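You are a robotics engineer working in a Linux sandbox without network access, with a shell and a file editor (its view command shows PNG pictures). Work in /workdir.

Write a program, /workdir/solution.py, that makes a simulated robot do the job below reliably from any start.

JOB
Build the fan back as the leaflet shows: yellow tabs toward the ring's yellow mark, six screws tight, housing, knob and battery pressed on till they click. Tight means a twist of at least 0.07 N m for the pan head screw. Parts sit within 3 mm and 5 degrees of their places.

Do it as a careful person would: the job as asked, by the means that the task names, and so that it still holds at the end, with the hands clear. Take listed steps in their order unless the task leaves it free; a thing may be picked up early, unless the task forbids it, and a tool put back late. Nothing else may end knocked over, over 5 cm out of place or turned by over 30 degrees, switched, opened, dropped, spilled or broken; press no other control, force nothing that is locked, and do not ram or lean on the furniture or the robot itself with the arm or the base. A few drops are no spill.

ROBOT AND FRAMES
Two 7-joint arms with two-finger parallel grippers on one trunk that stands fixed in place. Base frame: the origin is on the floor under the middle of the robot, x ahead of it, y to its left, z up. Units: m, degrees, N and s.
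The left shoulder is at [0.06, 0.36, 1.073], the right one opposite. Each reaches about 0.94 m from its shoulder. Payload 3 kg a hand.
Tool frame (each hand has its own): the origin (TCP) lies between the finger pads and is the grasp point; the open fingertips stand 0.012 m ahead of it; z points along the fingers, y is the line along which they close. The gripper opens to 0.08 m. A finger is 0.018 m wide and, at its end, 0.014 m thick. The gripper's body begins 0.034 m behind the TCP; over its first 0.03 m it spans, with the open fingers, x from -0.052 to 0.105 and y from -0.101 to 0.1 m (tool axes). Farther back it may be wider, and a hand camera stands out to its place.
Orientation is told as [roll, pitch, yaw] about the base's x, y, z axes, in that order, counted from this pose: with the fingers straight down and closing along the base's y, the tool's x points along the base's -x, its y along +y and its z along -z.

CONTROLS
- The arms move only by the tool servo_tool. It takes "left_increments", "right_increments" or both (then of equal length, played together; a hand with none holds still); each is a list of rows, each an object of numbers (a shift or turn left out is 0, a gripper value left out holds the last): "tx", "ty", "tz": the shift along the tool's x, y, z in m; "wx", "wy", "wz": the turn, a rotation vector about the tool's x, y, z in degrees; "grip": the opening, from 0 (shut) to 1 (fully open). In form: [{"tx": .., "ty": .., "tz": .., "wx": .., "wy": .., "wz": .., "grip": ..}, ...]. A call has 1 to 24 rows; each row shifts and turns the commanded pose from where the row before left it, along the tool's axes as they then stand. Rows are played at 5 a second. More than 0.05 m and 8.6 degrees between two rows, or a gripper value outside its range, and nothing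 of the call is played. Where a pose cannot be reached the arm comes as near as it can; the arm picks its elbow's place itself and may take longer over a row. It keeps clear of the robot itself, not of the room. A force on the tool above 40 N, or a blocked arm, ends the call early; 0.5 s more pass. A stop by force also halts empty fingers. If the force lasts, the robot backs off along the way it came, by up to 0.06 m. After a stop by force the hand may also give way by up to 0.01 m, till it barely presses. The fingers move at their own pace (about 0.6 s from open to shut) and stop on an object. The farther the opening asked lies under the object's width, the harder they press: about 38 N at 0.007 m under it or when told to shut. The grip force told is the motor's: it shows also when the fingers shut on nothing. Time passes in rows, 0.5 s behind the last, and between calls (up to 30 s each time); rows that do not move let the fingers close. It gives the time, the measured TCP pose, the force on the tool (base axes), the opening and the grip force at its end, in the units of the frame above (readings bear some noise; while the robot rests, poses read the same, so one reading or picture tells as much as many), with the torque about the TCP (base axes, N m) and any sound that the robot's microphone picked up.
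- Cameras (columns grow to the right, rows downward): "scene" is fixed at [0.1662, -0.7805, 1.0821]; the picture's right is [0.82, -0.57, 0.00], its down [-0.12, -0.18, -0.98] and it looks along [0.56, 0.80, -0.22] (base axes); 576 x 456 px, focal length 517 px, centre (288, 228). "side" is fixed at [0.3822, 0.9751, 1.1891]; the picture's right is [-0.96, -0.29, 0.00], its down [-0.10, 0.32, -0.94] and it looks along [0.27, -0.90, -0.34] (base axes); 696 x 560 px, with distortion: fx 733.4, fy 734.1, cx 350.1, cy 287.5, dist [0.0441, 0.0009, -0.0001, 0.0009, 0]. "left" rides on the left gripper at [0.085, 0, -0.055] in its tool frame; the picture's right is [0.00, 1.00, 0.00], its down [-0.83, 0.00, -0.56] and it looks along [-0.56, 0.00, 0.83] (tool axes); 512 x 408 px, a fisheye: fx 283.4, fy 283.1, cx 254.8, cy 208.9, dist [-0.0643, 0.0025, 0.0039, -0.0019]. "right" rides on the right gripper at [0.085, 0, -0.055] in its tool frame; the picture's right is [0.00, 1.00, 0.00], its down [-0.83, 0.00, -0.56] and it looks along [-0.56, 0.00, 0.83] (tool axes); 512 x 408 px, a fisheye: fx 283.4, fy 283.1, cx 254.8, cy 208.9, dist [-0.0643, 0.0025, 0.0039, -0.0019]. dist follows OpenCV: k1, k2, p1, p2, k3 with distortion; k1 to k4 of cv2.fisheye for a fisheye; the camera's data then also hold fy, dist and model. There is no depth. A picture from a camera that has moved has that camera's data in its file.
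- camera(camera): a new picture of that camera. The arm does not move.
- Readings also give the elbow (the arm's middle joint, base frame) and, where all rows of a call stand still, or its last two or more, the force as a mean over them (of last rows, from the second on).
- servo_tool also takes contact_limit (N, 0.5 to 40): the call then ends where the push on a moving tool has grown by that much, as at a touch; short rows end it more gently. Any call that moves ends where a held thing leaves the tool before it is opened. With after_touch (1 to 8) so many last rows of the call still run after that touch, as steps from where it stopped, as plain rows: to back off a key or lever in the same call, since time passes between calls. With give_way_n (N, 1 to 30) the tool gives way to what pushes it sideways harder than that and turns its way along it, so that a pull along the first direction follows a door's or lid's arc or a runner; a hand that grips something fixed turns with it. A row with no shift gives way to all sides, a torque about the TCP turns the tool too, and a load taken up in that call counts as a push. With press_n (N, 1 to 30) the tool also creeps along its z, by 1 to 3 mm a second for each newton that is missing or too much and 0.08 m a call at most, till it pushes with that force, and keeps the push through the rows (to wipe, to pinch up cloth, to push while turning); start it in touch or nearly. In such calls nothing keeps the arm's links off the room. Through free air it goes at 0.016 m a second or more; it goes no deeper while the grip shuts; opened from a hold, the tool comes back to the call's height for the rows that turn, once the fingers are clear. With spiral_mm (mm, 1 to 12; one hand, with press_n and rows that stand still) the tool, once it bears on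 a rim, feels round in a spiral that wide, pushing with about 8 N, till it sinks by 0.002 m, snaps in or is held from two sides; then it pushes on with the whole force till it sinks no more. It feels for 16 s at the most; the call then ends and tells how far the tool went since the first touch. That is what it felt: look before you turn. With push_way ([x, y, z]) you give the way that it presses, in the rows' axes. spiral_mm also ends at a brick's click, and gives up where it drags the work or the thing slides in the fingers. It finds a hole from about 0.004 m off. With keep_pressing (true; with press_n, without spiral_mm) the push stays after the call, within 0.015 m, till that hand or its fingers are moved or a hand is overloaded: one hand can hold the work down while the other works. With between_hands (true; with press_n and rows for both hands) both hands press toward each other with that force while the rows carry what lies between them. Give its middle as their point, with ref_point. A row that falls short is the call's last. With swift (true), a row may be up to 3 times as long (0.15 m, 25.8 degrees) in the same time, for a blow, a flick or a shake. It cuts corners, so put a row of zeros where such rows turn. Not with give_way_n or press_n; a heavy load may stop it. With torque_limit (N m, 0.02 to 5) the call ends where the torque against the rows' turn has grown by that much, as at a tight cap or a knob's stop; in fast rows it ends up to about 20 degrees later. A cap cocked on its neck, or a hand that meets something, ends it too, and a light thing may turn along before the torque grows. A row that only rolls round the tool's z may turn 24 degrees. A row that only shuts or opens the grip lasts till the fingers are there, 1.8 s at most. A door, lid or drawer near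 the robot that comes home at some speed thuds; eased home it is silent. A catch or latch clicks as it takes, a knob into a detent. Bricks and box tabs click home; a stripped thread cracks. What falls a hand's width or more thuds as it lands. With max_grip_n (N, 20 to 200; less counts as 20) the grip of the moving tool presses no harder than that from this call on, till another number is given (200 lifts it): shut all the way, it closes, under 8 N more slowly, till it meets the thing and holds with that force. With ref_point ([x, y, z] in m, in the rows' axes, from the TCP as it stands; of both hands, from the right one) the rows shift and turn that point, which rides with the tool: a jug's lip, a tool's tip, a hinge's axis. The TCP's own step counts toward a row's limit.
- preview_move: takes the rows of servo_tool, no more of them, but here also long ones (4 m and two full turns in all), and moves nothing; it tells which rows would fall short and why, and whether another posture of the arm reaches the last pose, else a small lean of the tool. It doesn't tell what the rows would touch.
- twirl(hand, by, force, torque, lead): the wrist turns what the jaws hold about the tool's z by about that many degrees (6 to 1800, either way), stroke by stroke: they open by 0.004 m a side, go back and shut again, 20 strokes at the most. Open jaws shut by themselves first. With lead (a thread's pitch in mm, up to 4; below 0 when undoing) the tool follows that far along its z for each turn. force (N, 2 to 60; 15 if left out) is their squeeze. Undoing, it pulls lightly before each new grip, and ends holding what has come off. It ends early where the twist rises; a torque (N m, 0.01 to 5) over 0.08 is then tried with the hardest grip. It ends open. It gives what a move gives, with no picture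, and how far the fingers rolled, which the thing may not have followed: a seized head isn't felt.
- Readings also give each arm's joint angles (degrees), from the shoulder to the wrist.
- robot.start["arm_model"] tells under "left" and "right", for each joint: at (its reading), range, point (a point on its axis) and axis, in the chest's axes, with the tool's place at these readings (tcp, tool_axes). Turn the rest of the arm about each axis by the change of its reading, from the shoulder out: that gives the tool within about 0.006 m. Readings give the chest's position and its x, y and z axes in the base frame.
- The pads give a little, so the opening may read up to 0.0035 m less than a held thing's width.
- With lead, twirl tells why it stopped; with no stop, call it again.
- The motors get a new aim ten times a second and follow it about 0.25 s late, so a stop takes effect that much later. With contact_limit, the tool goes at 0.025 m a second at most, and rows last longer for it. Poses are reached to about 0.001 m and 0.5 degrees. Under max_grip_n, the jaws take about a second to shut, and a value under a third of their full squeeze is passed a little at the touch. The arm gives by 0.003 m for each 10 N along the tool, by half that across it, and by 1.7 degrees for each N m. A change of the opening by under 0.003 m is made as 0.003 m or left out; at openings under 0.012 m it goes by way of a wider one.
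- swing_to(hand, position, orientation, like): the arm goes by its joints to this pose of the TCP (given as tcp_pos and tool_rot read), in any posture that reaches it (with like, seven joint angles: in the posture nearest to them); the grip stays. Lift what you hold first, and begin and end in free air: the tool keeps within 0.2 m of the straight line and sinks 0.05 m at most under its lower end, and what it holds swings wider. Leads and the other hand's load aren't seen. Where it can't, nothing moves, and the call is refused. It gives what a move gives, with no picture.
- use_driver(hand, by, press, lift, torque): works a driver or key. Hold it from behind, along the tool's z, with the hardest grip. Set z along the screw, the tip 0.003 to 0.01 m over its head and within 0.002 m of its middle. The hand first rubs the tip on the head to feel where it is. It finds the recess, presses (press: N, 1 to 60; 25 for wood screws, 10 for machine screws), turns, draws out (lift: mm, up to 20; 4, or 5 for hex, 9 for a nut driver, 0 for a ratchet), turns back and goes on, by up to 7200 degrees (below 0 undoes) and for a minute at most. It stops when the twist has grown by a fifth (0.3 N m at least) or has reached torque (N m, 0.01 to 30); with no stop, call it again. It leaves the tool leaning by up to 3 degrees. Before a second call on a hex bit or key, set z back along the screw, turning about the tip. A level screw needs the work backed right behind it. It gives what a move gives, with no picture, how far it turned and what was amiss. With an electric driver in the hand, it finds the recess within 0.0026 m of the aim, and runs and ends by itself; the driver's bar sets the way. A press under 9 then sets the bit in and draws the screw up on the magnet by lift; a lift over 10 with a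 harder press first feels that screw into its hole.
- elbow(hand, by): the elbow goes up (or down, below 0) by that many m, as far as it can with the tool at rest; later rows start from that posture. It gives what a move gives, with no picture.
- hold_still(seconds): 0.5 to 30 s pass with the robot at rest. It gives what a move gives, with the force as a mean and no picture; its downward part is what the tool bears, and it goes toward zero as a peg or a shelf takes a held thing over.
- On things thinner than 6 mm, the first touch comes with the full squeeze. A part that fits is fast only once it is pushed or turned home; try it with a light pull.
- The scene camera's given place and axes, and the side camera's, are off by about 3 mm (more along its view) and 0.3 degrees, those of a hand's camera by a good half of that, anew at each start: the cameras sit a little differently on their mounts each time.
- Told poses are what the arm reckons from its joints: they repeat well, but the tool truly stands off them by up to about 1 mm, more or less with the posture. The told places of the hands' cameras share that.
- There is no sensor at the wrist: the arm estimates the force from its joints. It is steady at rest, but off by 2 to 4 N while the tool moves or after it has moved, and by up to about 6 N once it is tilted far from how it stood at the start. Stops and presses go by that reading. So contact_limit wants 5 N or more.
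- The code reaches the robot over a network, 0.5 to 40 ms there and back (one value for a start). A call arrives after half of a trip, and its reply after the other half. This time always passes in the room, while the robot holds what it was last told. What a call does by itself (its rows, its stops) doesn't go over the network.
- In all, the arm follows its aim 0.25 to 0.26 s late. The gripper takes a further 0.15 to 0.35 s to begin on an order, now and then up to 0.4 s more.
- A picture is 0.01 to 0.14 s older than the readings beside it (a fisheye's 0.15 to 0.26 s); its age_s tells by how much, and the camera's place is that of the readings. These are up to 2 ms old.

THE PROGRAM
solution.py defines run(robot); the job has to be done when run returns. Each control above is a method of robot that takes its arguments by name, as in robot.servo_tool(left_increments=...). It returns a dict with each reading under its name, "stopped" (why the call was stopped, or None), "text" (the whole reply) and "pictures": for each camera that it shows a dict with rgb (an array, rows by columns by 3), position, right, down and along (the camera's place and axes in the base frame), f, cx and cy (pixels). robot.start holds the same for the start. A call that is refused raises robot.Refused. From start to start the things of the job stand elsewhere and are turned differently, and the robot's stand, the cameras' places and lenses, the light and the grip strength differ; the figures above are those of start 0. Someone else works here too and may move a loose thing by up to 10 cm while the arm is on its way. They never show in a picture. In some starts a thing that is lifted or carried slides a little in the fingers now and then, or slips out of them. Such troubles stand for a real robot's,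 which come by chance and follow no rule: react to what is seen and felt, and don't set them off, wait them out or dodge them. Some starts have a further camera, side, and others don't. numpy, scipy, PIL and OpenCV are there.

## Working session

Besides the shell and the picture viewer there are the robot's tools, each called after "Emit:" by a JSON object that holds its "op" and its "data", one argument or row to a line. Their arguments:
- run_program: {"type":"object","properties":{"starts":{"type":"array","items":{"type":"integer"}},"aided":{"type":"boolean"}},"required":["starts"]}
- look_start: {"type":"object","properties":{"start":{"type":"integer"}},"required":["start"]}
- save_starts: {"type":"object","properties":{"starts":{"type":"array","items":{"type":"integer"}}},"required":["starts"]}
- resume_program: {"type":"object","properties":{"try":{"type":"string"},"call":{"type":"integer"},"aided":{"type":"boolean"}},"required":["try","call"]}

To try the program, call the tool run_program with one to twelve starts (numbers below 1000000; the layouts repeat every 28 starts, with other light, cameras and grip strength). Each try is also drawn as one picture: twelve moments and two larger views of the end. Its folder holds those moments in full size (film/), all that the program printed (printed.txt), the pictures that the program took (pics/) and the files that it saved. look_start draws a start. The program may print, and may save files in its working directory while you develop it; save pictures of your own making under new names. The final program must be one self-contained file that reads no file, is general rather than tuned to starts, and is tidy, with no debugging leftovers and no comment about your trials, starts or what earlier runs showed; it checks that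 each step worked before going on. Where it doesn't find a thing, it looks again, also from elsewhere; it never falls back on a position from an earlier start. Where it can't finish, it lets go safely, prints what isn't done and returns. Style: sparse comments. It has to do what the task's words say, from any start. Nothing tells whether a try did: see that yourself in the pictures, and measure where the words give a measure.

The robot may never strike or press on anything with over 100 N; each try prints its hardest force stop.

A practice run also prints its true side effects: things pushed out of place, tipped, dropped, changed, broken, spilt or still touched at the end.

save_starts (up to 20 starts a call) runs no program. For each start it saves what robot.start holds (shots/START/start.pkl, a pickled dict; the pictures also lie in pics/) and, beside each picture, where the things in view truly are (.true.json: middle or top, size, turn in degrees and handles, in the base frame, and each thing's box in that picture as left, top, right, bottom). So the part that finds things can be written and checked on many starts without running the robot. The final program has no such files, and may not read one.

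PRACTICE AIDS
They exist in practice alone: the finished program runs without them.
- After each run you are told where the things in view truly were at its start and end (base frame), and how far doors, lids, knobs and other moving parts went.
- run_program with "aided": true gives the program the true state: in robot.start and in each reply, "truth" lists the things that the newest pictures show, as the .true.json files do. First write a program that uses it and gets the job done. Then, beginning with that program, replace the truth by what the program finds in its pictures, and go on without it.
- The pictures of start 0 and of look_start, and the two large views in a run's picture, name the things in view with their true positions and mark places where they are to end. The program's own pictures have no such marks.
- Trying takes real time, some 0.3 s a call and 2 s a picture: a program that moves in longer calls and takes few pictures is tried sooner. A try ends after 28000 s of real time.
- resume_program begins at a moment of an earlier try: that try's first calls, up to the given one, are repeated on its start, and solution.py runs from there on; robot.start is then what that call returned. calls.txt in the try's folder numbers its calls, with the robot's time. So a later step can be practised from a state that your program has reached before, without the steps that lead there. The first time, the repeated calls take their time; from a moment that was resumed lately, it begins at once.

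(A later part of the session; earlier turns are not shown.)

```bash
cd /workdir && cat prog/a_geom.py
```

```text
"""Builds the fan back: guard, four screws, handle, two screws, housing, knob and battery."""
from collections import namedtuple
from contextlib import suppress
from functools import cached_property, lru_cache
from itertools import pairwise, product

import cv2
import numpy as np
from scipy import ndimage
from scipy.optimize import minimize
from scipy.spatial import ConvexHull
from scipy.spatial.transform import Rotation

BENCH = 0.75
UP = np.array([0.0, 0.0, 1.0])
FINGERS_DOWN = np.diag([-1.0, 1.0, -1.0])


class Setback(Exception):
    """A step went wrong and may be tried again."""


class NoGrasp(Setback):
    """A thing cannot be taken where it is thought to lie."""


class NoRoom(Setback):
    """There is no free way to a pose."""


class Refusal(Setback):
    """The robot did not accept a call."""


class GiveUp(Exception):
    """The job cannot be finished."""


# Poses are 4 x 4 matrices, lengths metres, angles degrees.

def pose(place=(0, 0, 0), axes=np.eye(3)):
    result = np.eye(4)
    result[:3, :3], result[:3, 3] = axes, place
    return result


def turn(vector):
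    return Rotation.from_rotvec(vector, degrees=True).as_matrix()


def flat(place, yaw=0.0):
    return pose(place, turn(UP * yaw))


def tool_axes(yaw, pitch=0.0, roll=0.0):
    return Rotation.from_euler('xyz', [roll, pitch, yaw], degrees=True).as_matrix() @ FINGERS_DOWN


def tool_angles(tool):
    return Rotation.from_matrix(tool[..., :3, :3] @ FINGERS_DOWN).as_euler('xyz', degrees=True)


def inverse(frame):
    return np.linalg.inv(frame)


def apply(frame, points):
    points = np.asarray(points, float)
    offset = frame[..., :3, 3] if points.ndim == 1 else frame[..., None, :3, 3]
    return points @ np.swapaxes(frame[..., :3, :3], -1, -2) + offset


def shifted(frame, by):
    result = np.array(frame)
    result[..., :3, 3] += by
    return result


def at_height(frame, height):
    result = np.array(frame)
    result[..., 2, 3] = height
    return result


def swivelled(frame, point, vector):
    return pose(point, turn(vector)) @ pose(-np.asarray(point)) @ frame


def yaw_of(frame):
    return np.degrees(np.arctan2(frame[..., 1, 0], frame[..., 0, 0]))


def levelled(frame, height):
    return flat([*frame[:2, 3], height], yaw_of(frame))


def angle_between(a, b):
    trace = np.sum(a[..., :3, :3] * b[..., :3, :3], (-1, -2))
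    return np.degrees(np.arccos(np.clip((trace - 1) / 2, -1, 1)))


def length(vector):
    return np.linalg.norm(vector, axis=-1)


def apart(a, b):
    return length(a[..., :3, 3] - b[..., :3, 3])


def wrap(angle, period=360.0):
    return (angle + period / 2) % period - period / 2


# Weights on log(r, g, b) that rise from a solid's surroundings to the solid.
ANY = (0.0, 0.0, 0.0)
DARK = (-0.33, -0.34, -0.33)
LIGHT = (0.33, 0.34, 0.33)
WARM = (1.4, -0.7, -0.7)
YELLOW = (0.9, 0.5, -1.0)
BLUE = (-0.3, -1.3, 1.8)
STEEL = (-0.3, 0.0, 1.2)


class Solid:
    """A convex piece. Its outline is looked for in pictures if it has a tone."""

    def __init__(self, points, tone=None, opaque=True):
        self.points, self.tone, self.opaque = np.array(points, float), tone, opaque
        hull = ConvexHull(self.points)
        self.planes = np.unique(hull.equations.round(6), axis=0)
        edges = [(np.delete(hull.simplices[i], k), (i, j))
                 for i, row in enumerate(hull.neighbors) for k, j in enumerate(row)
                 if i < j and hull.equations[i, :3] @ hull.equations[j, :3] < 0.9999]
        self.ends = self.points[[ends for ends, _ in edges]]
        self.sides = hull.equations[[list(sides) for _, sides in edges]]

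    def moved(self, frame):
        return Solid(apply(frame, self.points), self.tone, self.opaque)

    def distance(self, points):
        return (points @ self.planes[:, :3].T + self.planes[:, 3]).max(-1)

    def outline(self, eye):
        facing = self.sides @ np.append(eye, 1) > 0
        return self.ends[facing[:, 0] != facing[:, 1]]

    def hides(self, points, eye, margin):
        start = points @ self.planes[:, :3].T + self.planes[:, 3] - margin
        slope = (eye - points) @ self.planes[:, :3].T + 1e-12
        crossing = -start / slope
        return np.where(slope < 0, crossing, 0).max(1) < np.where(slope > 0, crossing, 1).min(1)


# The builders below take millimetres.

def box(x, y, z, tone=None, corner=0.0):
    outline = [(x[i] - np.sign(i - .5) * corner * (1 - np.cos(a)), y[j] - np.sign(j - .5) * corner * (1 - np.sin(a)))
               for i in (0, 1) for j in (0, 1) for a in np.radians([0, 45, 90])]
    return Solid(np.array([(*point, level) for point in outline for level in z]) / 1000, tone)


def lathe(profile, tone=None, at=(0, 0), facets=20, opaque=True):
    angles = np.arange(facets) * 2 * np.pi / facets
    points = [(at[0] + r * np.cos(a), at[1] + r * np.sin(a), z) for z, r in profile for a in angles]
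    return Solid(np.array(points) / 1000, tone, opaque)


def bore(x, y, z, radius, tone=DARK):
    return lathe([(z + .25, radius), (z + .3, radius)], tone, (x, y), 12)


def rod(a, b, radius, tone=None):
    ball = np.array([v / length(v) for v in np.array(list(product((-1, 0, 1), repeat=3))) if v.any()]) * radius
    return Solid(np.vstack([ball + a, ball + b]) / 1000, tone)


def arc(radii, angles, z, tone=None):
    points = [(r * np.cos(a), r * np.sin(a), level) for r in radii for a in np.radians(angles) for level in z]
    return Solid(np.array(points) / 1000, tone)


def round_about(solids, yaws):
    return [solid.moved(flat((0, 0, 0), yaw)) for yaw in yaws for solid in solids]


def handle_half(side):
    y = 45 * side
    return [box((-18.3, 19.5), (y - 9, y + 9), (0, 2.3), ANY, 2), box((-18.3, -3.5), (y - 7.5, y + 7.5), (2, 10), ANY),
            bore(10, y, 2.3, 2.6, ANY), rod((-11, y, 8), (-11, y, 22), 6.2, ANY),
            rod((-11, y, 22), (-11, 41 * side, 33.5), 6.2, ANY),
            rod((-11, 41 * side, 33.5), (-11, 34 * side, 39), 6.2, ANY)]


# Each thing's frame has its origin under its middle. In the fan's parts, -x points to the yellow mark.
BLOCK_HOLES = [(x, y, 20) for x in (-15, 15) for y in (-30, 0, 30)]
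SHAPES = {
    'block': [box((-30, 30), (-45, 45), (0, 20), BLUE, 2), *(bore(*hole, 2.15) for hole in BLOCK_HOLES)],
    'stand': [box((-35, 35), (-95, 95), (0, 70), WARM), bore(0, 42, 70, 4.5), lathe([(70, 3), (100, 3)], at=(0, -42)),
              lathe([(100, 11), (165, 15), (188, 14), (196, 8)], YELLOW, (0, -42))],
    'driver': [Solid(np.vstack([box((-21, 21), (-21, 21), (116, 215), corner=5).points,
                                box((-17, 17), (-17, 17), (114, 220), corner=4).points]), WARM),
               lathe([(86, 9), (114, 19)]), box((-30.8, 20), (-4, 4), (98, 106), WARM), lathe([(0, .6), (5, 2.7), (86, 2.7)], ANY)],
    'jig': [box((-156, 156), (-156, 156), (0, 12), corner=25),
            *round_about([box((139, 155), (-24, 24), (12, 29)), lathe([(12, 9), (16, 9)], at=(135, 135))],
                         (0, 90, 180, 270))],
    'ring': [*(arc((122, 138), (a, a + 7.5), (0, 27), DARK) for a in np.arange(0, 360, 7.5)),
             arc((123.5, 136.5), (172, 188), (27.3, 27.5), YELLOW),
             *round_about([box((122, 138), y, (27, 31)) for y in ((-12, -9), (9, 12))], (45, 135, 225, 315))],
    'guard': [lathe([(0, 120.5), (20, 120.5), (40, 115), (58.2, 98)], facets=48, opaque=False),
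              lathe([(57, 36), (58.5, 36)], ANY, facets=32), box((-22, 22), (-18, 18), (58.9, 73.3), ANY),
              *(box((-103.3, -56.7), (y - 12.7, y + 12.7), (55, 74), YELLOW) for y in (-45, 45)),
              *round_about([box((119.7, 138), (-7.8, 7.8), (5, 6.5), STEEL), bore(130, 0, 6.5, 2.65)],
                           (45, 135, 225, 315))],
    'handle': [*handle_half(1), *handle_half(-1), rod((-11, -34, 39), (-11, 34, 39), 6.2, ANY)],
    'housing': [box((-53.5, 53.5), (-27.5, 27.5), (0, 24), ANY, 4), box((-36.5, 8.5), (-18.5, 18.5), (-.4, -.3), DARK),
                lathe([(24.4, 3), (31, 3), (33, 1.5)], LIGHT, (-36, 0), 12),
                *(box(x, (-25, 25), (24.4, 33), ANY) for x in ((-11, -6.5), (48.5, 53))),
                *(box((-11, 53), y, (24.4, 33), ANY) for y in ((-25, -20.5), (20.5, 25))),
                *(box((13, 29), (y - 1.3, y + 1.3), (24.4, 24.6), LIGHT) for y in (-10, 0, 10))],
    'knob': [lathe([(0, 11.6), (17, 11.6)], WARM), bore(0, 0, -.6, 3.3)],
    'battery': [box((-27, 27), (-20, 20), (0, 8), ANY), box((-32.5, 32.5), (-25.5, 25.5), (8, 18), ANY, 4),
                box((-31, 31), (-24, 24), (18, 43.5), ANY, 4)],
    'screw': [lathe([(0, 1.9), (12, 1.9)], ANY, facets=12), lathe([(12, 4.1), (16, 4.1), (18, 2.7)], ANY, facets=12)],
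}
DRIVER_SEAT = pose((0, 0.042, 0.006))
SHAPES['full stand'] = SHAPES['stand'] + [solid.moved(DRIVER_SEAT) for solid in SHAPES['driver']]


@lru_cache
def finger_solids(opening):
    half = opening * 500
    return round_about([box((-9, 9), (half, half + 13.5), (-8, 12)),
                        box((-10.5, 10.5), (half + 2, half + 25), (-34, -8))], (0, 180))


HAND_SOLIDS = [
    Solid([(x * s, y * t, z) for x, y, z in [(.02, .102, -.034), (.031, .104, -.075), (.031, .1, -.102)]
           for s in (-1, 1) for t in (-1, 1)]),
    box((-53, -20), (-17, 17), (-80, -41)), box((76, 113), (-16, 16), (-82, -46)),
    rod((30, 0, -105), (95, 0, -64), 9), lathe([(-100, 46), (-295, 46)], facets=12),
    box((-46, 46), (-100, 100), (-145, -105), corner=40),
]


def surface_points(solids, spacing):
    points = []
    for solid in solids:
        for a, b, c in solid.points[ConvexHull(solid.points).simplices]:
            n = int(2 * max(length(a - b), length(b - c), length(c - a)) / spacing) + 1
            i, j = np.triu_indices(n + 1)
            points.append(a + np.outer(i, b - a) / n + np.outer(n - j, c - a) / n)
    points = np.vstack([solid.points for solid in solids] + points)
    return points[np.unique(np.round(points / spacing), axis=0, return_index=True)[1]]


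def radius_of(solids):
    return max(length(solid.points[:, :2]).max() for solid in solids)


class Thing:
    """Something on the bench. With a carrier (a hand or another thing), `local` is its pose in that."""

    def __init__(self, kind, local, solids=None):
        self.kind, self.local, self.carrier = kind, local, None
        self.solids = SHAPES[kind] if solids is None else solids

    @property
    def pose(self):
        return self.local if self.carrier is None else self.carrier.pose @ self.local

    @property
    def place(self):
        return self.pose[:3, 3]

    def put(self, frame, carrier=None):
        self.local, self.carrier = frame if carrier is None else inverse(carrier.pose) @ frame, carrier

    def rides_on(self, other):
        if isinstance(self.carrier, Thing) and self.carrier.rides_on(other):
            return True
        return other is not None and other in (self, self.carrier)
```

```bash
cd /workdir && cat prog/b_view.py prog/b_wsight.py
```

```text
LENS = pose((0.085, 0, -0.055), turn((0, -34.22, 0)) @ turn((0, 0, 90)))


class View:
    """A picture from a hand's fisheye camera."""

    def __init__(self, picture, opening, lens_shift):
        self.rgb = np.ascontiguousarray(picture['rgb']).astype(np.float32)
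        self.axes = Rotation.from_matrix(np.array([picture[k] for k in ('right', 'down', 'along')]).T).as_matrix()
        self.tool, self.opening = pose(picture['position'], self.axes) @ inverse(LENS), opening
        self.eye = apply(self.tool, LENS[:3, 3] + lens_shift)
        self.focal = np.array([picture['f'], picture['fy']])
        self.centre = np.array([picture['cx'], picture['cy']]) - 0.5
        self.bend = np.array([*picture['dist'][3::-1], 1.0])
        self.log = np.log(cv2.GaussianBlur(self.rgb, (0, 0), 0.7) + 14)
        self.daylight = np.median(self.log[-8:, 200:312])

    def pixel(self, points):
        seen = (points - self.eye) @ self.axes
        radius = np.hypot(seen[..., 0], seen[..., 1]) + 1e-12
        angle = np.minimum(np.arctan2(radius, seen[..., 2]), 1.5)
        return seen[..., :2] * (angle * np.polyval(self.bend, angle ** 2) / radius)[..., None] * self.focal + self.centre

    def ray(self, pixels):
        offset = (pixels - self.centre) / self.focal
        angle = radius = length(offset) + 1e-12
        for _ in range(8):
            angle = radius / np.polyval(self.bend, np.minimum(angle, 1.5) ** 2)
        return np.concatenate([offset * (np.sin(angle) / radius)[..., None], np.cos(angle)[..., None]], -1) @ self.axes.T

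    def point(self, pixels, height):
        ray = self.ray(pixels)
        return self.eye + ray * ((height - self.eye[2]) / ray[..., 2])[..., None]

    def frames(self, pixels, border=3):
        inside = np.all((pixels >= border) & (pixels < np.array(self.rgb.shape[1::-1]) - border), -1)
        return inside & (length((pixels - self.centre) / self.focal) < 0.95)

    @cached_property
    def open_pixels(self):
        """1 where the picture shows the room, 0 where it shows the hand itself or nothing."""
        pixels = np.dstack(np.meshgrid(*map(np.arange, self.rgb.shape[1::-1])))
        mask = self.frames(pixels).astype(np.uint8)
        mask[(self.ray(pixels) @ self.tool[:3, :3]) @ (0.36, 0, 0.93) < 0] = 0
        for solid in finger_solids(self.opening):
            cv2.fillConvexPoly(mask, cv2.convexHull(self.pixel(apply(self.tool, solid.points)).astype(np.int32)), 0)
        return cv2.erode(mask, np.ones((7, 7), np.uint8)).astype(np.float32)

    @cached_property
    def colours(self):
        red, blue = self.log[..., 0] - self.log[..., 1], self.log[..., 2] - self.log[..., 1]
        light = self.log.mean(2) - self.daylight
        tests = {'blue': (blue > 0.19) & (red < -0.15), 'mat': red < -0.36, 'orange': red > 0.33,
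                 'yellow': blue < -0.66, 'wood': (blue < -0.2) & (red > 0), 'pale': light > -0.12, 'grey': red < 9}
        label = np.argmax(list(tests.values()), 0)
        return {name: (label == i) * self.open_pixels for i, name in enumerate(tests)}

    def sample(self, image, points):
        return cv2.remap(image, self.pixel(points).astype(np.float32), None, cv2.INTER_LINEAR)


def edge_points(view, ends, inside, spacing):
    """Points along edges, with their normals in the picture, which point towards `inside`."""
    span = np.cumsum(np.append(0, np.minimum(length(np.diff(view.pixel(ends), axis=1))[:, 0], 500) + 1e-9))
    at = np.arange(spacing / 2, span[-1], spacing)
    index = np.searchsorted(span, at) - 1
    along = ends[index, 1] - ends[index, 0]
    points = ends[index, 0] + along * ((at - span[index]) / np.diff(span)[index])[:, None]
    pixels = view.pixel(points)
    normals = (view.pixel(points + along * 0.01) - pixels)[:, ::-1] * (1, -1)
    inward = np.sum(normals * (view.pixel(points + (inside - points) * 0.01) - pixels), 1)
    return points, normals * (np.sign(inward) / length(normals))[:, None]


def visible_outline(view, solids, frame, others, spacing=3.0):
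    """Points, normals and tones of the part of an outline that the view should show."""
    eye = apply(inverse(frame), view.eye)
    pieces = []
    for number, solid in enumerate(solids):
        if solid.tone is not None:
            points, normals = edge_points(view, apply(frame, solid.outline(eye)), apply(frame, solid.points.mean(0)), spacing)
            pieces.append(np.hstack([points, normals, np.tile([*solid.tone, number], (len(points), 1))]))
    found = np.vstack(pieces)
    found = found[view.frames(view.pixel(found[:, :3]), 4)]
    column, row = view.pixel(found[:, :3]).astype(int).T
    found = found[view.open_pixels[row, column] > 0]
    for group, place in [(solids, frame)] + [(other.solids, other.pose) for other in others]:
        points, eye = apply(inverse(place), found[:, :3]), apply(inverse(place), view.eye)
        hidden = np.zeros(len(found), bool)
        for number, solid in enumerate(group):
            if solid.opaque:
                hidden |= solid.hides(points, eye, 0.0002) & (found[:, 8] != number) if place is frame \
                    else solid.hides(points, eye, -0.001)
        found = found[~hidden]
    return found[:, :3], found[:, 3:5], found[:, 5:8]


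def edge_strength(view, points, normals, tones, reach, step):
    """From 0 to 1, how much of an edge there is at each step along each normal."""
    offsets = np.arange(-reach, reach + 1) * step
    line = view.pixel(points)[:, None] + normals[:, None] * offsets[:, None]
    colour = sum(cv2.remap(view.rgb, (line + side * normals[:, None, ::-1] * (1, -1)).astype(np.float32), None,
                           cv2.INTER_LINEAR, borderMode=cv2.BORDER_REPLICATE) for side in (-1, 0, 1)) / 3
    level = ndimage.gaussian_filter1d(colour, 2.5 / step, 1) + 14
    rise = ndimage.gaussian_filter1d(colour, 0.7 / step, 1, order=1) / step / level
    grey = rise.mean(2)
    either = np.sqrt(grey ** 2 + 3 * np.sum((rise - grey[..., None]) ** 2, 2))
    signed = np.maximum(np.einsum('ijk,ik->ij', rise, tones), 0)
    strength = np.where(tones.any(1)[:, None], signed, either) * level.mean(2)
    return strength / (ndimage.maximum_filter1d(strength, int(5 / step) | 1, 1) + 0.04 * level.mean(2))


def align(outline, frame, views, motions, pivot=(0, 0, 0)):
    """Moves a frame by up to each of the motions (shift, turn) until its outline lies on edges."""
    motions = np.array(motions, float)
    count, rounds = {2: (25, 4), 3: (15, 4), 4: (9, 4), 6: (5, 7)}[len(motions)]
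    trials = np.array(list(product(np.linspace(-1, 1, count), repeat=len(motions))), np.float32)
    trials = trials[length(trials) < 1.6]
    for _ in range(rounds):
        centre, score, total = apply(frame, pivot), np.zeros(len(trials)), 0
        for view in views:
            points, normals, tones = outline(view, frame)
            if len(points) < 6:
                continue
            points, normals, tones = (a[::len(a) // 400 + 1] for a in (points, normals, tones))
            moves = motions[:, None, :3] + np.cross(np.radians(motions[:, None, 3:]), points - centre)
            rates = np.sum((view.pixel(points + moves * 0.01) - view.pixel(points)) * normals, 2) * 100
            widest = np.abs(rates).sum(0).max()
            step = np.clip(widest / 30, 0.12, 1.0)
            reach = int((widest + 6) / step)
            strength = edge_strength(view, points, normals, tones, reach, step)
            blur = np.median(length(rates.T)) / count / step
            strength = ndimage.gaussian_filter1d(strength, max(0.6 * blur, 0.01), 1)
            score += strength[np.arange(len(points)), np.rint(trials @ rates / step).astype(int) + reach].sum(1)
            total += len(points)
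        if not total:
            return frame, 0.0
        move = trials[np.argmax(score / total - 0.002 * length(trials) ** 2)] @ motions
        frame = shifted(swivelled(frame, centre, move[3:]), move[:3])
        motions = motions / min(count / 3.3, 3.3)
    return frame, score.max() / total


def sliding(shift, yaw=0):
    return [(shift, 0, 0, 0, 0, 0), (0, shift, 0, 0, 0, 0)] + [(0, 0, 0, 0, 0, yaw)] * bool(yaw)


def fit(solids, frame, views, motions, others=(), pivot=(0, 0, 0), radius=np.inf):
    """Aligns the part of a thing's outline that lies within the radius of its pivot."""
    def outline(view, trial):
        found = visible_outline(view, solids, trial, others, 3.0 if np.isinf(radius) else 1.0)
        return [column[length(found[0] - apply(trial, pivot)) < radius] for column in found]
    return align(outline, frame, views, motions, pivot)


PAD_EDGES = np.array([[(9.9, 40.5, 8.8), (9.9, 48.5, 8.8)], [(9.9, 49.2, 7.9), (9.9, 49.2, -5.1)],
                      [(9.9, 47.3, -6.9), (9.9, 40.0, -14.6)], [(9.9, 38.5, -15.3), (9.9, 33.5, -15.3)]]) / 1000


def lens_shift(view):
    """How far a camera sits from its told place, from where it shows the pads of the open fingers."""
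    def pads(_, tool):
        found = [edge_points(view, apply(tool, PAD_EDGES * (1, side, 1)), apply(tool, (0.009, 0.041 * side, -0.003)), 1.5)
                 for side in (1, -1)]
        points, normals = map(np.vstack, zip(*found))
        return points, normals, np.tile(DARK, (len(points), 1))
    axes = view.tool[:3, :3]
    motions = [(*axes @ shift, 0, 0, 0) for shift in [(0, .007, 0), (.004, 0, .0055), (-.008, 0, .006)]]
    return (view.tool - align(pads, view.tool, [view], motions)[0])[:3, 3] @ axes


def plane_points(centre, half, cell, height):
    x, y = (centre[i] + np.arange(-int(half[i] / cell), int(half[i] / cell) + 1) * cell for i in (0, 1))
    return np.stack(np.meshgrid(x, y, [height]), -1)[:, :, 0].astype(np.float32)


def shadow(view, corners, points):
    """The polygon that a solid covers in a horizontal grid, in sixteenths of a cell."""
    drop = np.maximum(view.eye[2] - corners[:, 2], 0.01)
    cast = view.eye + (corners - view.eye) * ((view.eye[2] - points[0, 0, 2]) / drop)[:, None]
    cell = points[0, 1, 0] - points[0, 0, 0]
    return cv2.convexHull(np.rint((cast - points[0, 0])[:, :2] / cell * 16).astype(np.int32))


def unhidden(view, points, others):
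    """1 at the points of a horizontal grid that none of the others hides."""
    clear = np.ones(points.shape[:2], np.uint8)
    for thing in others:
        frame = thing.pose
        for solid in thing.solids:
            corners = apply(frame, solid.points)
            if corners[:, 2].max() > points[0, 0, 2] - 0.002:
                corners[:, 2] = np.maximum(corners[:, 2], points[0, 0, 2] - 0.003)
                cv2.fillConvexPoly(clear, shadow(view, corners, points), 0, shift=4)
    return clear


def votes(views, points, colour, others):
    """For each point, how many views show that colour, the mat, and anything at all."""
    return sum(view.sample(np.dstack([view.colours[colour], view.colours['mat'], view.open_pixels]), points)
               * unhidden(view, points, others)[..., None] for view in views)


def off_mat(views, points, others):
    """Where the views show neither the mat nor one of the others, specks aside."""
    _, mat, seen = np.moveaxis(votes(views, points, 'mat', others), 2, 0)
    return ndimage.binary_opening(mat < 0.4 * seen, np.ones((5, 5)))


def backdrop(points, foreign, behind):
    """Wedges that cover what stands at the back of the mat, such as the leaflet."""
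    wedges = []
    for line, taken in zip(points[::3], foreign[::3] & (points[::3, :, 0] > behind)):
        if taken.any():
            x, y, _ = line[taken.argmax()]
            wedges.append(Solid([(x + back, y + side, BENCH + up) for side in (-0.02, 0.02)
                                 for back, up in ((-0.005, 0), (0.17, 0.27), (0.2, 0.27), (0.2, 0))]))
    return wedges


# The colours of each kind's cross-sections, by their height in mm.
CUES = {
    'block': [(12, 'blue')], 'full stand': [(62, 'wood'), (135, 'orange'), (160, 'yellow'), (212, 'orange')],
    'ring': [(20, 'grey'), (27.4, 'yellow')],
    'guard': [(66, 'yellow'), (66, 'grey')], 'housing': [(14, 'grey')], 'battery': [(16, 'grey'), (38, 'grey')],
    'handle': [(1.5, 'grey'), (39, 'grey')], 'knob': [(10, 'orange')],
}


def likely_poses(kind, views, centre, half, floor, others, count=4):
    """The best matches of a kind's cross-sections with the colours seen."""
    cell, yaws = 0.003, np.arange(0, 360, 10 if kind != 'knob' else 360)
    radius = radius_of(SHAPES[kind]) + 0.012
    scores = 0
    for height, colour in CUES[kind]:
        points = plane_points(centre, half, cell, floor + height / 1000)
        seen = votes(views, points, colour, others)
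        seen = seen[..., 0] / (seen @ np.float32([0.7, 1.7, 0.3]) + 0.1)
        patch = plane_points((0, 0), (radius, radius), cell, height / 1000)
        inside = np.any([solid.distance(patch) < 0 for solid in SHAPES[kind]
                         if solid.tone and (solid.tone == YELLOW) == (colour == 'yellow')], 0)
        border = ndimage.binary_dilation(inside, iterations=3) & ~inside
        pattern = (inside / inside.sum() - border / border.sum()).astype(np.float32)
        middle = (len(pattern) // 2,) * 2
        scores += np.array([cv2.filter2D(seen, -1, cv2.warpAffine(
            pattern, cv2.getRotationMatrix2D(middle, -float(yaw), 1), pattern.shape)) for yaw in yaws])
    scores /= len(CUES[kind])
    for _ in range(count):
        k, row, column = np.unravel_index(scores.argmax(), scores.shape)
        yield flat([*points[row, column, :2], floor], yaws[k]), scores[k, row, column]
        scores[np.abs(wrap(yaws - yaws[k])) < 45, max(row - 6, 0):row + 7, max(column - 6, 0):column + 7] = -1


def best_views(views, point, count=4):
    seeing = [view for view in views if view.sample(view.open_pixels, point[None, None])[0, 0] > 0.5]
    return sorted(seeing, key=lambda view: length(view.eye - point))[:count]


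def find(kind, views, centre, half, floor, others):
    """The pose of a thing of that kind in the region, or None."""
    solids, results = SHAPES[kind], []
    for frame, match in likely_poses(kind, views, centre, half, floor, others):
        if match > 0.2:
            for shift in (max(0.01, radius_of(solids) / 10), 0.006):
                frame, score = fit(solids, frame, best_views(views, frame[:3, 3]), sliding(shift, 7), others)
            results.append((score + 0.3 * match, score, match, frame))
    if results:
        _, score, match, frame = max(results, key=lambda result: result[0])
        note('find', kind, [np.round(r[1:3], 2).tolist() for r in results])
        if score > (0.45 if kind in ('guard', 'ring') else 0.53):
            return frame
    return None


def unexplained(kind, views, centre, half, cell, others):
    """A grid in space, and how surely something of the kind's colour, and none of the others, is at each point."""
    grid = np.array([plane_points(centre, half, cell, height) for height in np.arange(BENCH, BENCH + 0.17, cell)])
    alike = [thing for thing in others if kind != 'knob' or thing.kind in ('driver', 'stand', 'backdrop')]
    total = 0
    for view in views:
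        free, colours = view.open_pixels.copy(), view.colours
        for thing in alike:
            for solid in thing.solids[thing.kind in ('jig', 'guard'):]:
                cv2.fillConvexPoly(free, cv2.convexHull(view.pixel(apply(thing.pose, solid.points)).astype(np.int32)), 0)
        free = cv2.erode(free, np.ones((5, 5)))
        like = ndimage.grey_opening(colours['orange' if kind == 'knob' else 'grey'], 4)
        unlike = 1 - like if kind == 'knob' else colours['mat'] + colours['wood']
        total += view.sample(np.dstack([like * free, unlike * free]), grid.reshape(-1, *grid.shape[2:]))
    relief = Relief(others)
    above = grid[..., 2] >= relief.layers[1][tuple(np.moveaxis(relief.cells(grid[0]), -1, 0))]
    return grid, (total[..., 0] / (total @ (1, 4) + 1)).reshape(above.shape) * above


def middle_of(kind):
    points = np.vstack([solid.points for solid in SHAPES[kind]])
    return (points.min(0) + points.max(0)) / 2


def sides_of(kind):
    """The turns that bring a part from upright to each of the sides it can rest on."""
    if kind == 'handle':
        return turn([(0, angle, 0) for angle in (0, -91, 122)])
    return turn([(0, 0, 0), (180, 0, 0), (90, 0, 0), (-90, 0, 0), (0, 90, 0), (0, -90, 0)])


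def fill_poses(kind, grid, filled, random):
    """For each side that may be up, the poses in which the kind best fills what is filled in the grid."""
    middle, cell = middle_of(kind), grid[1, 0, 0, 2] - grid[0, 0, 0, 2]
    probes = random.uniform(-1, 1, (40000, 3)) * (radius_of(SHAPES[kind]) + 0.012)
    depth = np.min([solid.distance(probes + middle) for solid in SHAPES[kind]], 0)
    probes = np.vstack([probes[(-0.006 < depth) & (depth < 0)][:150], probes[(0.002 < depth) & (depth < 0.009)][:150]])
    weights = np.append(np.ones(len(probes) - 150), np.full(150, -0.4))
    for side in sides_of(kind):
        trials = np.hstack([random.choice(grid[filled > 0.7 * filled.max()], 3000), random.uniform(0, 360, (3000, 1))])
        for spread in 0.75 ** np.arange(10):
            trials = random.normal(trials, spread * np.array((0.008, 0.008, 0.008, 10)))
            points = probes @ side.T @ turn(-trials[:, 3:] * UP) + trials[:, None, :3]
            order = np.argsort(weights @ -ndimage.map_coordinates(filled, ((points - grid[0, 0, 0]) / cell).T[::-1], order=1))
            trials = np.tile(trials[order[:25]], (20, 1))
        for yaw in range(0, 360, 90 if kind == 'knob' else 180):
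            yield flat(trials[0, :3], trials[0, 3] + yaw) @ pose(axes=side) @ pose(-middle)


def find_fallen(kind, views, close_ups, spot, others, random):
    """The pose of a part that lies near the spot in any attitude, or None."""
    solids, relief, results = SHAPES[kind], Relief(others), [(0, None)]
    motions = np.diag((0.006, 0.006, 0.006, 10, 10, 10))
    grid, filled = unexplained(kind, views + close_ups * 2, spot, (radius_of(solids) + 0.03,) * 2, 0.002, others)
    for frame in fill_poses(kind, grid, filled, random) if filled.any() else ():
        for allowed, doubt in ((motions[[0, 1, 2, 5]], 0.45), (motions, 0.49)):
            frame = fit(solids, frame, close_ups, allowed, others, middle_of(kind))[0]
            score = np.mean([fit(solids, frame, [view], sliding(0.002), others)[1] for view in close_ups])
            count = sum(len(visible_outline(view, solids, frame, others)[0]) for view in close_ups)
            if score > doubt + 0.03 and relief.gaps(apply(frame, shape_points(kind)))[3] < 0.008 \
                    and apply(frame, shape_points(kind))[:, 2].min() > BENCH - 0.005:
                results.append(((score - doubt) * count ** (1 if kind == 'knob' else 0.3), frame))
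                note('fallen', kind, frame, score, count, results[-1][0])
    return max(results, key=lambda result: result[0])[1]


def label_is_reversed(view, battery):
    """The battery's large lettering belongs on its +y half."""
    top = view.sample(view.log.mean(2), apply(battery, plane_points((0, 0), (0.021, 0.015), 0.0003, 0.044)))
    ink = np.abs(top - np.median(top, 0)).mean(1)
    return ink[len(ink) // 2:].sum() < ink[:len(ink) // 2].sum()


def rose_with_bit(before, after):
    """Whether what lies on both sides of the driver's tip has moved with the hand between two views."""
    def texture(view, tool):
        light = view.sample(view.log.mean(2), apply(pose(tool[:3, 3], turn(UP * tool_angles(tool)[2])), points))
        return (light - cv2.GaussianBlur(light, (0, 0), 4)).ravel()
    points = np.vstack([plane_points((0.008, side), (0.016, 0.012), 0.001, -0.196) for side in (-0.02, 0.02)])
    _, moved, stayed = np.corrcoef([texture(before, before.tool), texture(after, after.tool), texture(after, before.tool)])[0]
    note('likeness', moved.round(2), stayed.round(2))
    return moved > stayed + 0.25


# A screw's frame has its origin at the tip. `foot` is the point under its head on what bears it.

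def lying_screw(foot, heading=0.0):
    return flat(foot + UP * 0.0041, heading) @ pose(axes=turn((0, -79.1, 0))) @ pose((0, 0, -0.012))


def standing_screw(foot):
    return pose(foot - UP * 0.008)


def inverted_screw(foot):
    return pose(foot + UP * 0.018, turn((180, 0, 0)))


def metal_map(view, points, support, others):
    """How grey each point looks against what it lies on (the mat if support is None), and where that shows."""
    cell = points[0, 1, 0] - points[0, 0, 0]
    clear = unhidden(view, points, others)
    if support is not None:
        clear &= unhidden(view, points, [Thing(support.kind, support.pose, [s for s in support.solids[1:] if s.tone != DARK])])
        corners = apply(support.pose, support.solids[0].points)
        top = shadow(view, corners[corners[:, 2] > top_of(support) - 0.005], points)
        clear &= cv2.fillConvexPoly(np.zeros_like(clear), top, 1, shift=4)
    clear = cv2.erode(clear, np.ones((int(0.0024 / cell) + 2 | 1,) * 2, np.uint8)) > 0
    clear &= view.sample(view.open_pixels, points) > 0.99
    rgb = view.sample(view.rgb, points) + 3
    if support is not None and support.kind == 'guard' and clear.any():
        pale = ndimage.grey_opening(rgb.min(2) - np.ptp(rgb, axis=2), int(0.0012 / cell) | 1)
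        usual = max(np.percentile(pale[clear], 75), 0.12 * np.exp(view.daylight))
        return np.clip(pale / usual - 1, 0, 0.85) * clear, clear
    colour = 'mat' if support is None else 'blue' if support.kind == 'block' else 'wood'
    ground = clear & (view.sample(view.colours[colour], points) > 0.9)
    if ground.sum() < 50:
        return np.zeros(clear.shape, np.float32), ground
    tint = rgb / rgb.sum(2, keepdims=True)
    usual = np.median(tint[ground], 0)
    return np.clip((tint - usual) @ (1 / 3 - usual) / np.sum((1 / 3 - usual) ** 2), 0, 0.85) * clear, clear


def top_of(support):
    return BENCH if support is None else support.place[2] + support.solids[0].points[:, 2].max()


def screw_spots(views, centre, half, support, others):
    """Places where the views show a speck of metal, the clearest first."""
    points = plane_points(centre, half, 0.001, top_of(support) + 0.003)
    metal, weight = 0, 1e-6
    for view in views:
        grey, clear = metal_map(view, points, support, others)
        worth = clear * (view.eye[2] - BENCH) ** 2 / length(points - view.eye) ** 5 / 20
        metal, weight = metal + cv2.GaussianBlur(grey, (0, 0), 1.5) * worth, weight + worth
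    metal = metal / (weight + 0.05)
    labels, _ = ndimage.label(metal > 0.33)
    spots = []
    for number, area in enumerate(ndimage.find_objects(labels), 1):
        amount = metal[area] * (labels[area] == number)
        if amount.sum() > 12 and max(amount.shape) < 42:
            spots.append((amount.sum(), np.tensordot(amount, points[area], 2) / amount.sum()))
    note('spots', [int(s[0]) for s in spots])
    return [spot for _, spot in sorted(spots, key=lambda item: -item[0])]


def fit_screw(view, spot, support, others, likely='lying screw'):
    """The pose of a screw near the spot, and how well it matches."""
    floor = top_of(support)
    points = plane_points(spot, (0.03, 0.03), 0.0003, floor + 0.003)
    metal, clear = metal_map(view, points, support, others)
    clear &= ~ndimage.maximum_filter(ndimage.minimum_filter(metal > 0.35, 40), 70)
    nearby = cv2.GaussianBlur(metal * clear, (0, 0), 9) * np.exp(-(length(points - spot) / 0.025) ** 2)
    if nearby.max() < 0.12:
        return None, 0.0
    middle = np.append(points.reshape(-1, 3)[nearby.argmax(), :2], floor)
    clear &= length(points - middle) < 0.018

    def placed(x, build):
        return build(middle + (x[0] / 1000, x[1] / 1000, 0), *np.multiply(x[2:], 10))

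    def mismatch(x, build=lying_screw):
        drawn = np.zeros(metal.shape, np.uint8)
        for solid in SHAPES['screw']:
            corners = np.maximum(apply(placed(x, build), solid.points), (-np.inf, -np.inf, floor))
            cv2.fillConvexPoly(drawn, shadow(view, corners, points), 255, cv2.LINE_AA, 4)
        drawn = cv2.GaussianBlur(drawn.astype(np.float32), (0, 0), 1.5)
        if not drawn[clear].any():
            return 0.0
        return -np.corrcoef(drawn[clear], metal[clear])[0, 1] * (drawn[clear].sum() / drawn.sum()) ** 0.3

    x, y, heading = min(([np.cos(h * np.pi / 18), np.sin(h * np.pi / 18), h] for h in np.arange(0, 36, 1.5)), key=mismatch)
    starts = [([x, y, heading], lying_screw, 0), ([x * 4, y * 4, heading + 18], lying_screw, 0), ([0, 0], inverted_screw, 0)]
    if support is not None and support.kind == 'block':
        offsets = (apply(support.pose, np.array(BLOCK_HOLES) / 1000) - middle)[:, :2] * 1000
        starts += [(offset, standing_screw, 0.04) for offset in offsets if length(offset) < 14]
    results = []
    for start, build, bonus in starts:
        result = minimize(mismatch, start, (build,), 'Nelder-Mead', options={
            'initial_simplex': np.vstack([start, start + np.eye(len(start))]), 'xatol': 0.03, 'fatol': 1e-3})
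        if build is not standing_screw or length(result.x - start) < 6:
            results.append((placed(start if build is standing_screw else result.x, build), bonus - result.fun))
    note('screw fit', [round(r[1], 2) for r in results])
    return max(results, key=lambda result: result[1] + 0.03 * (attitude('screw', result[0]) == likely))
```

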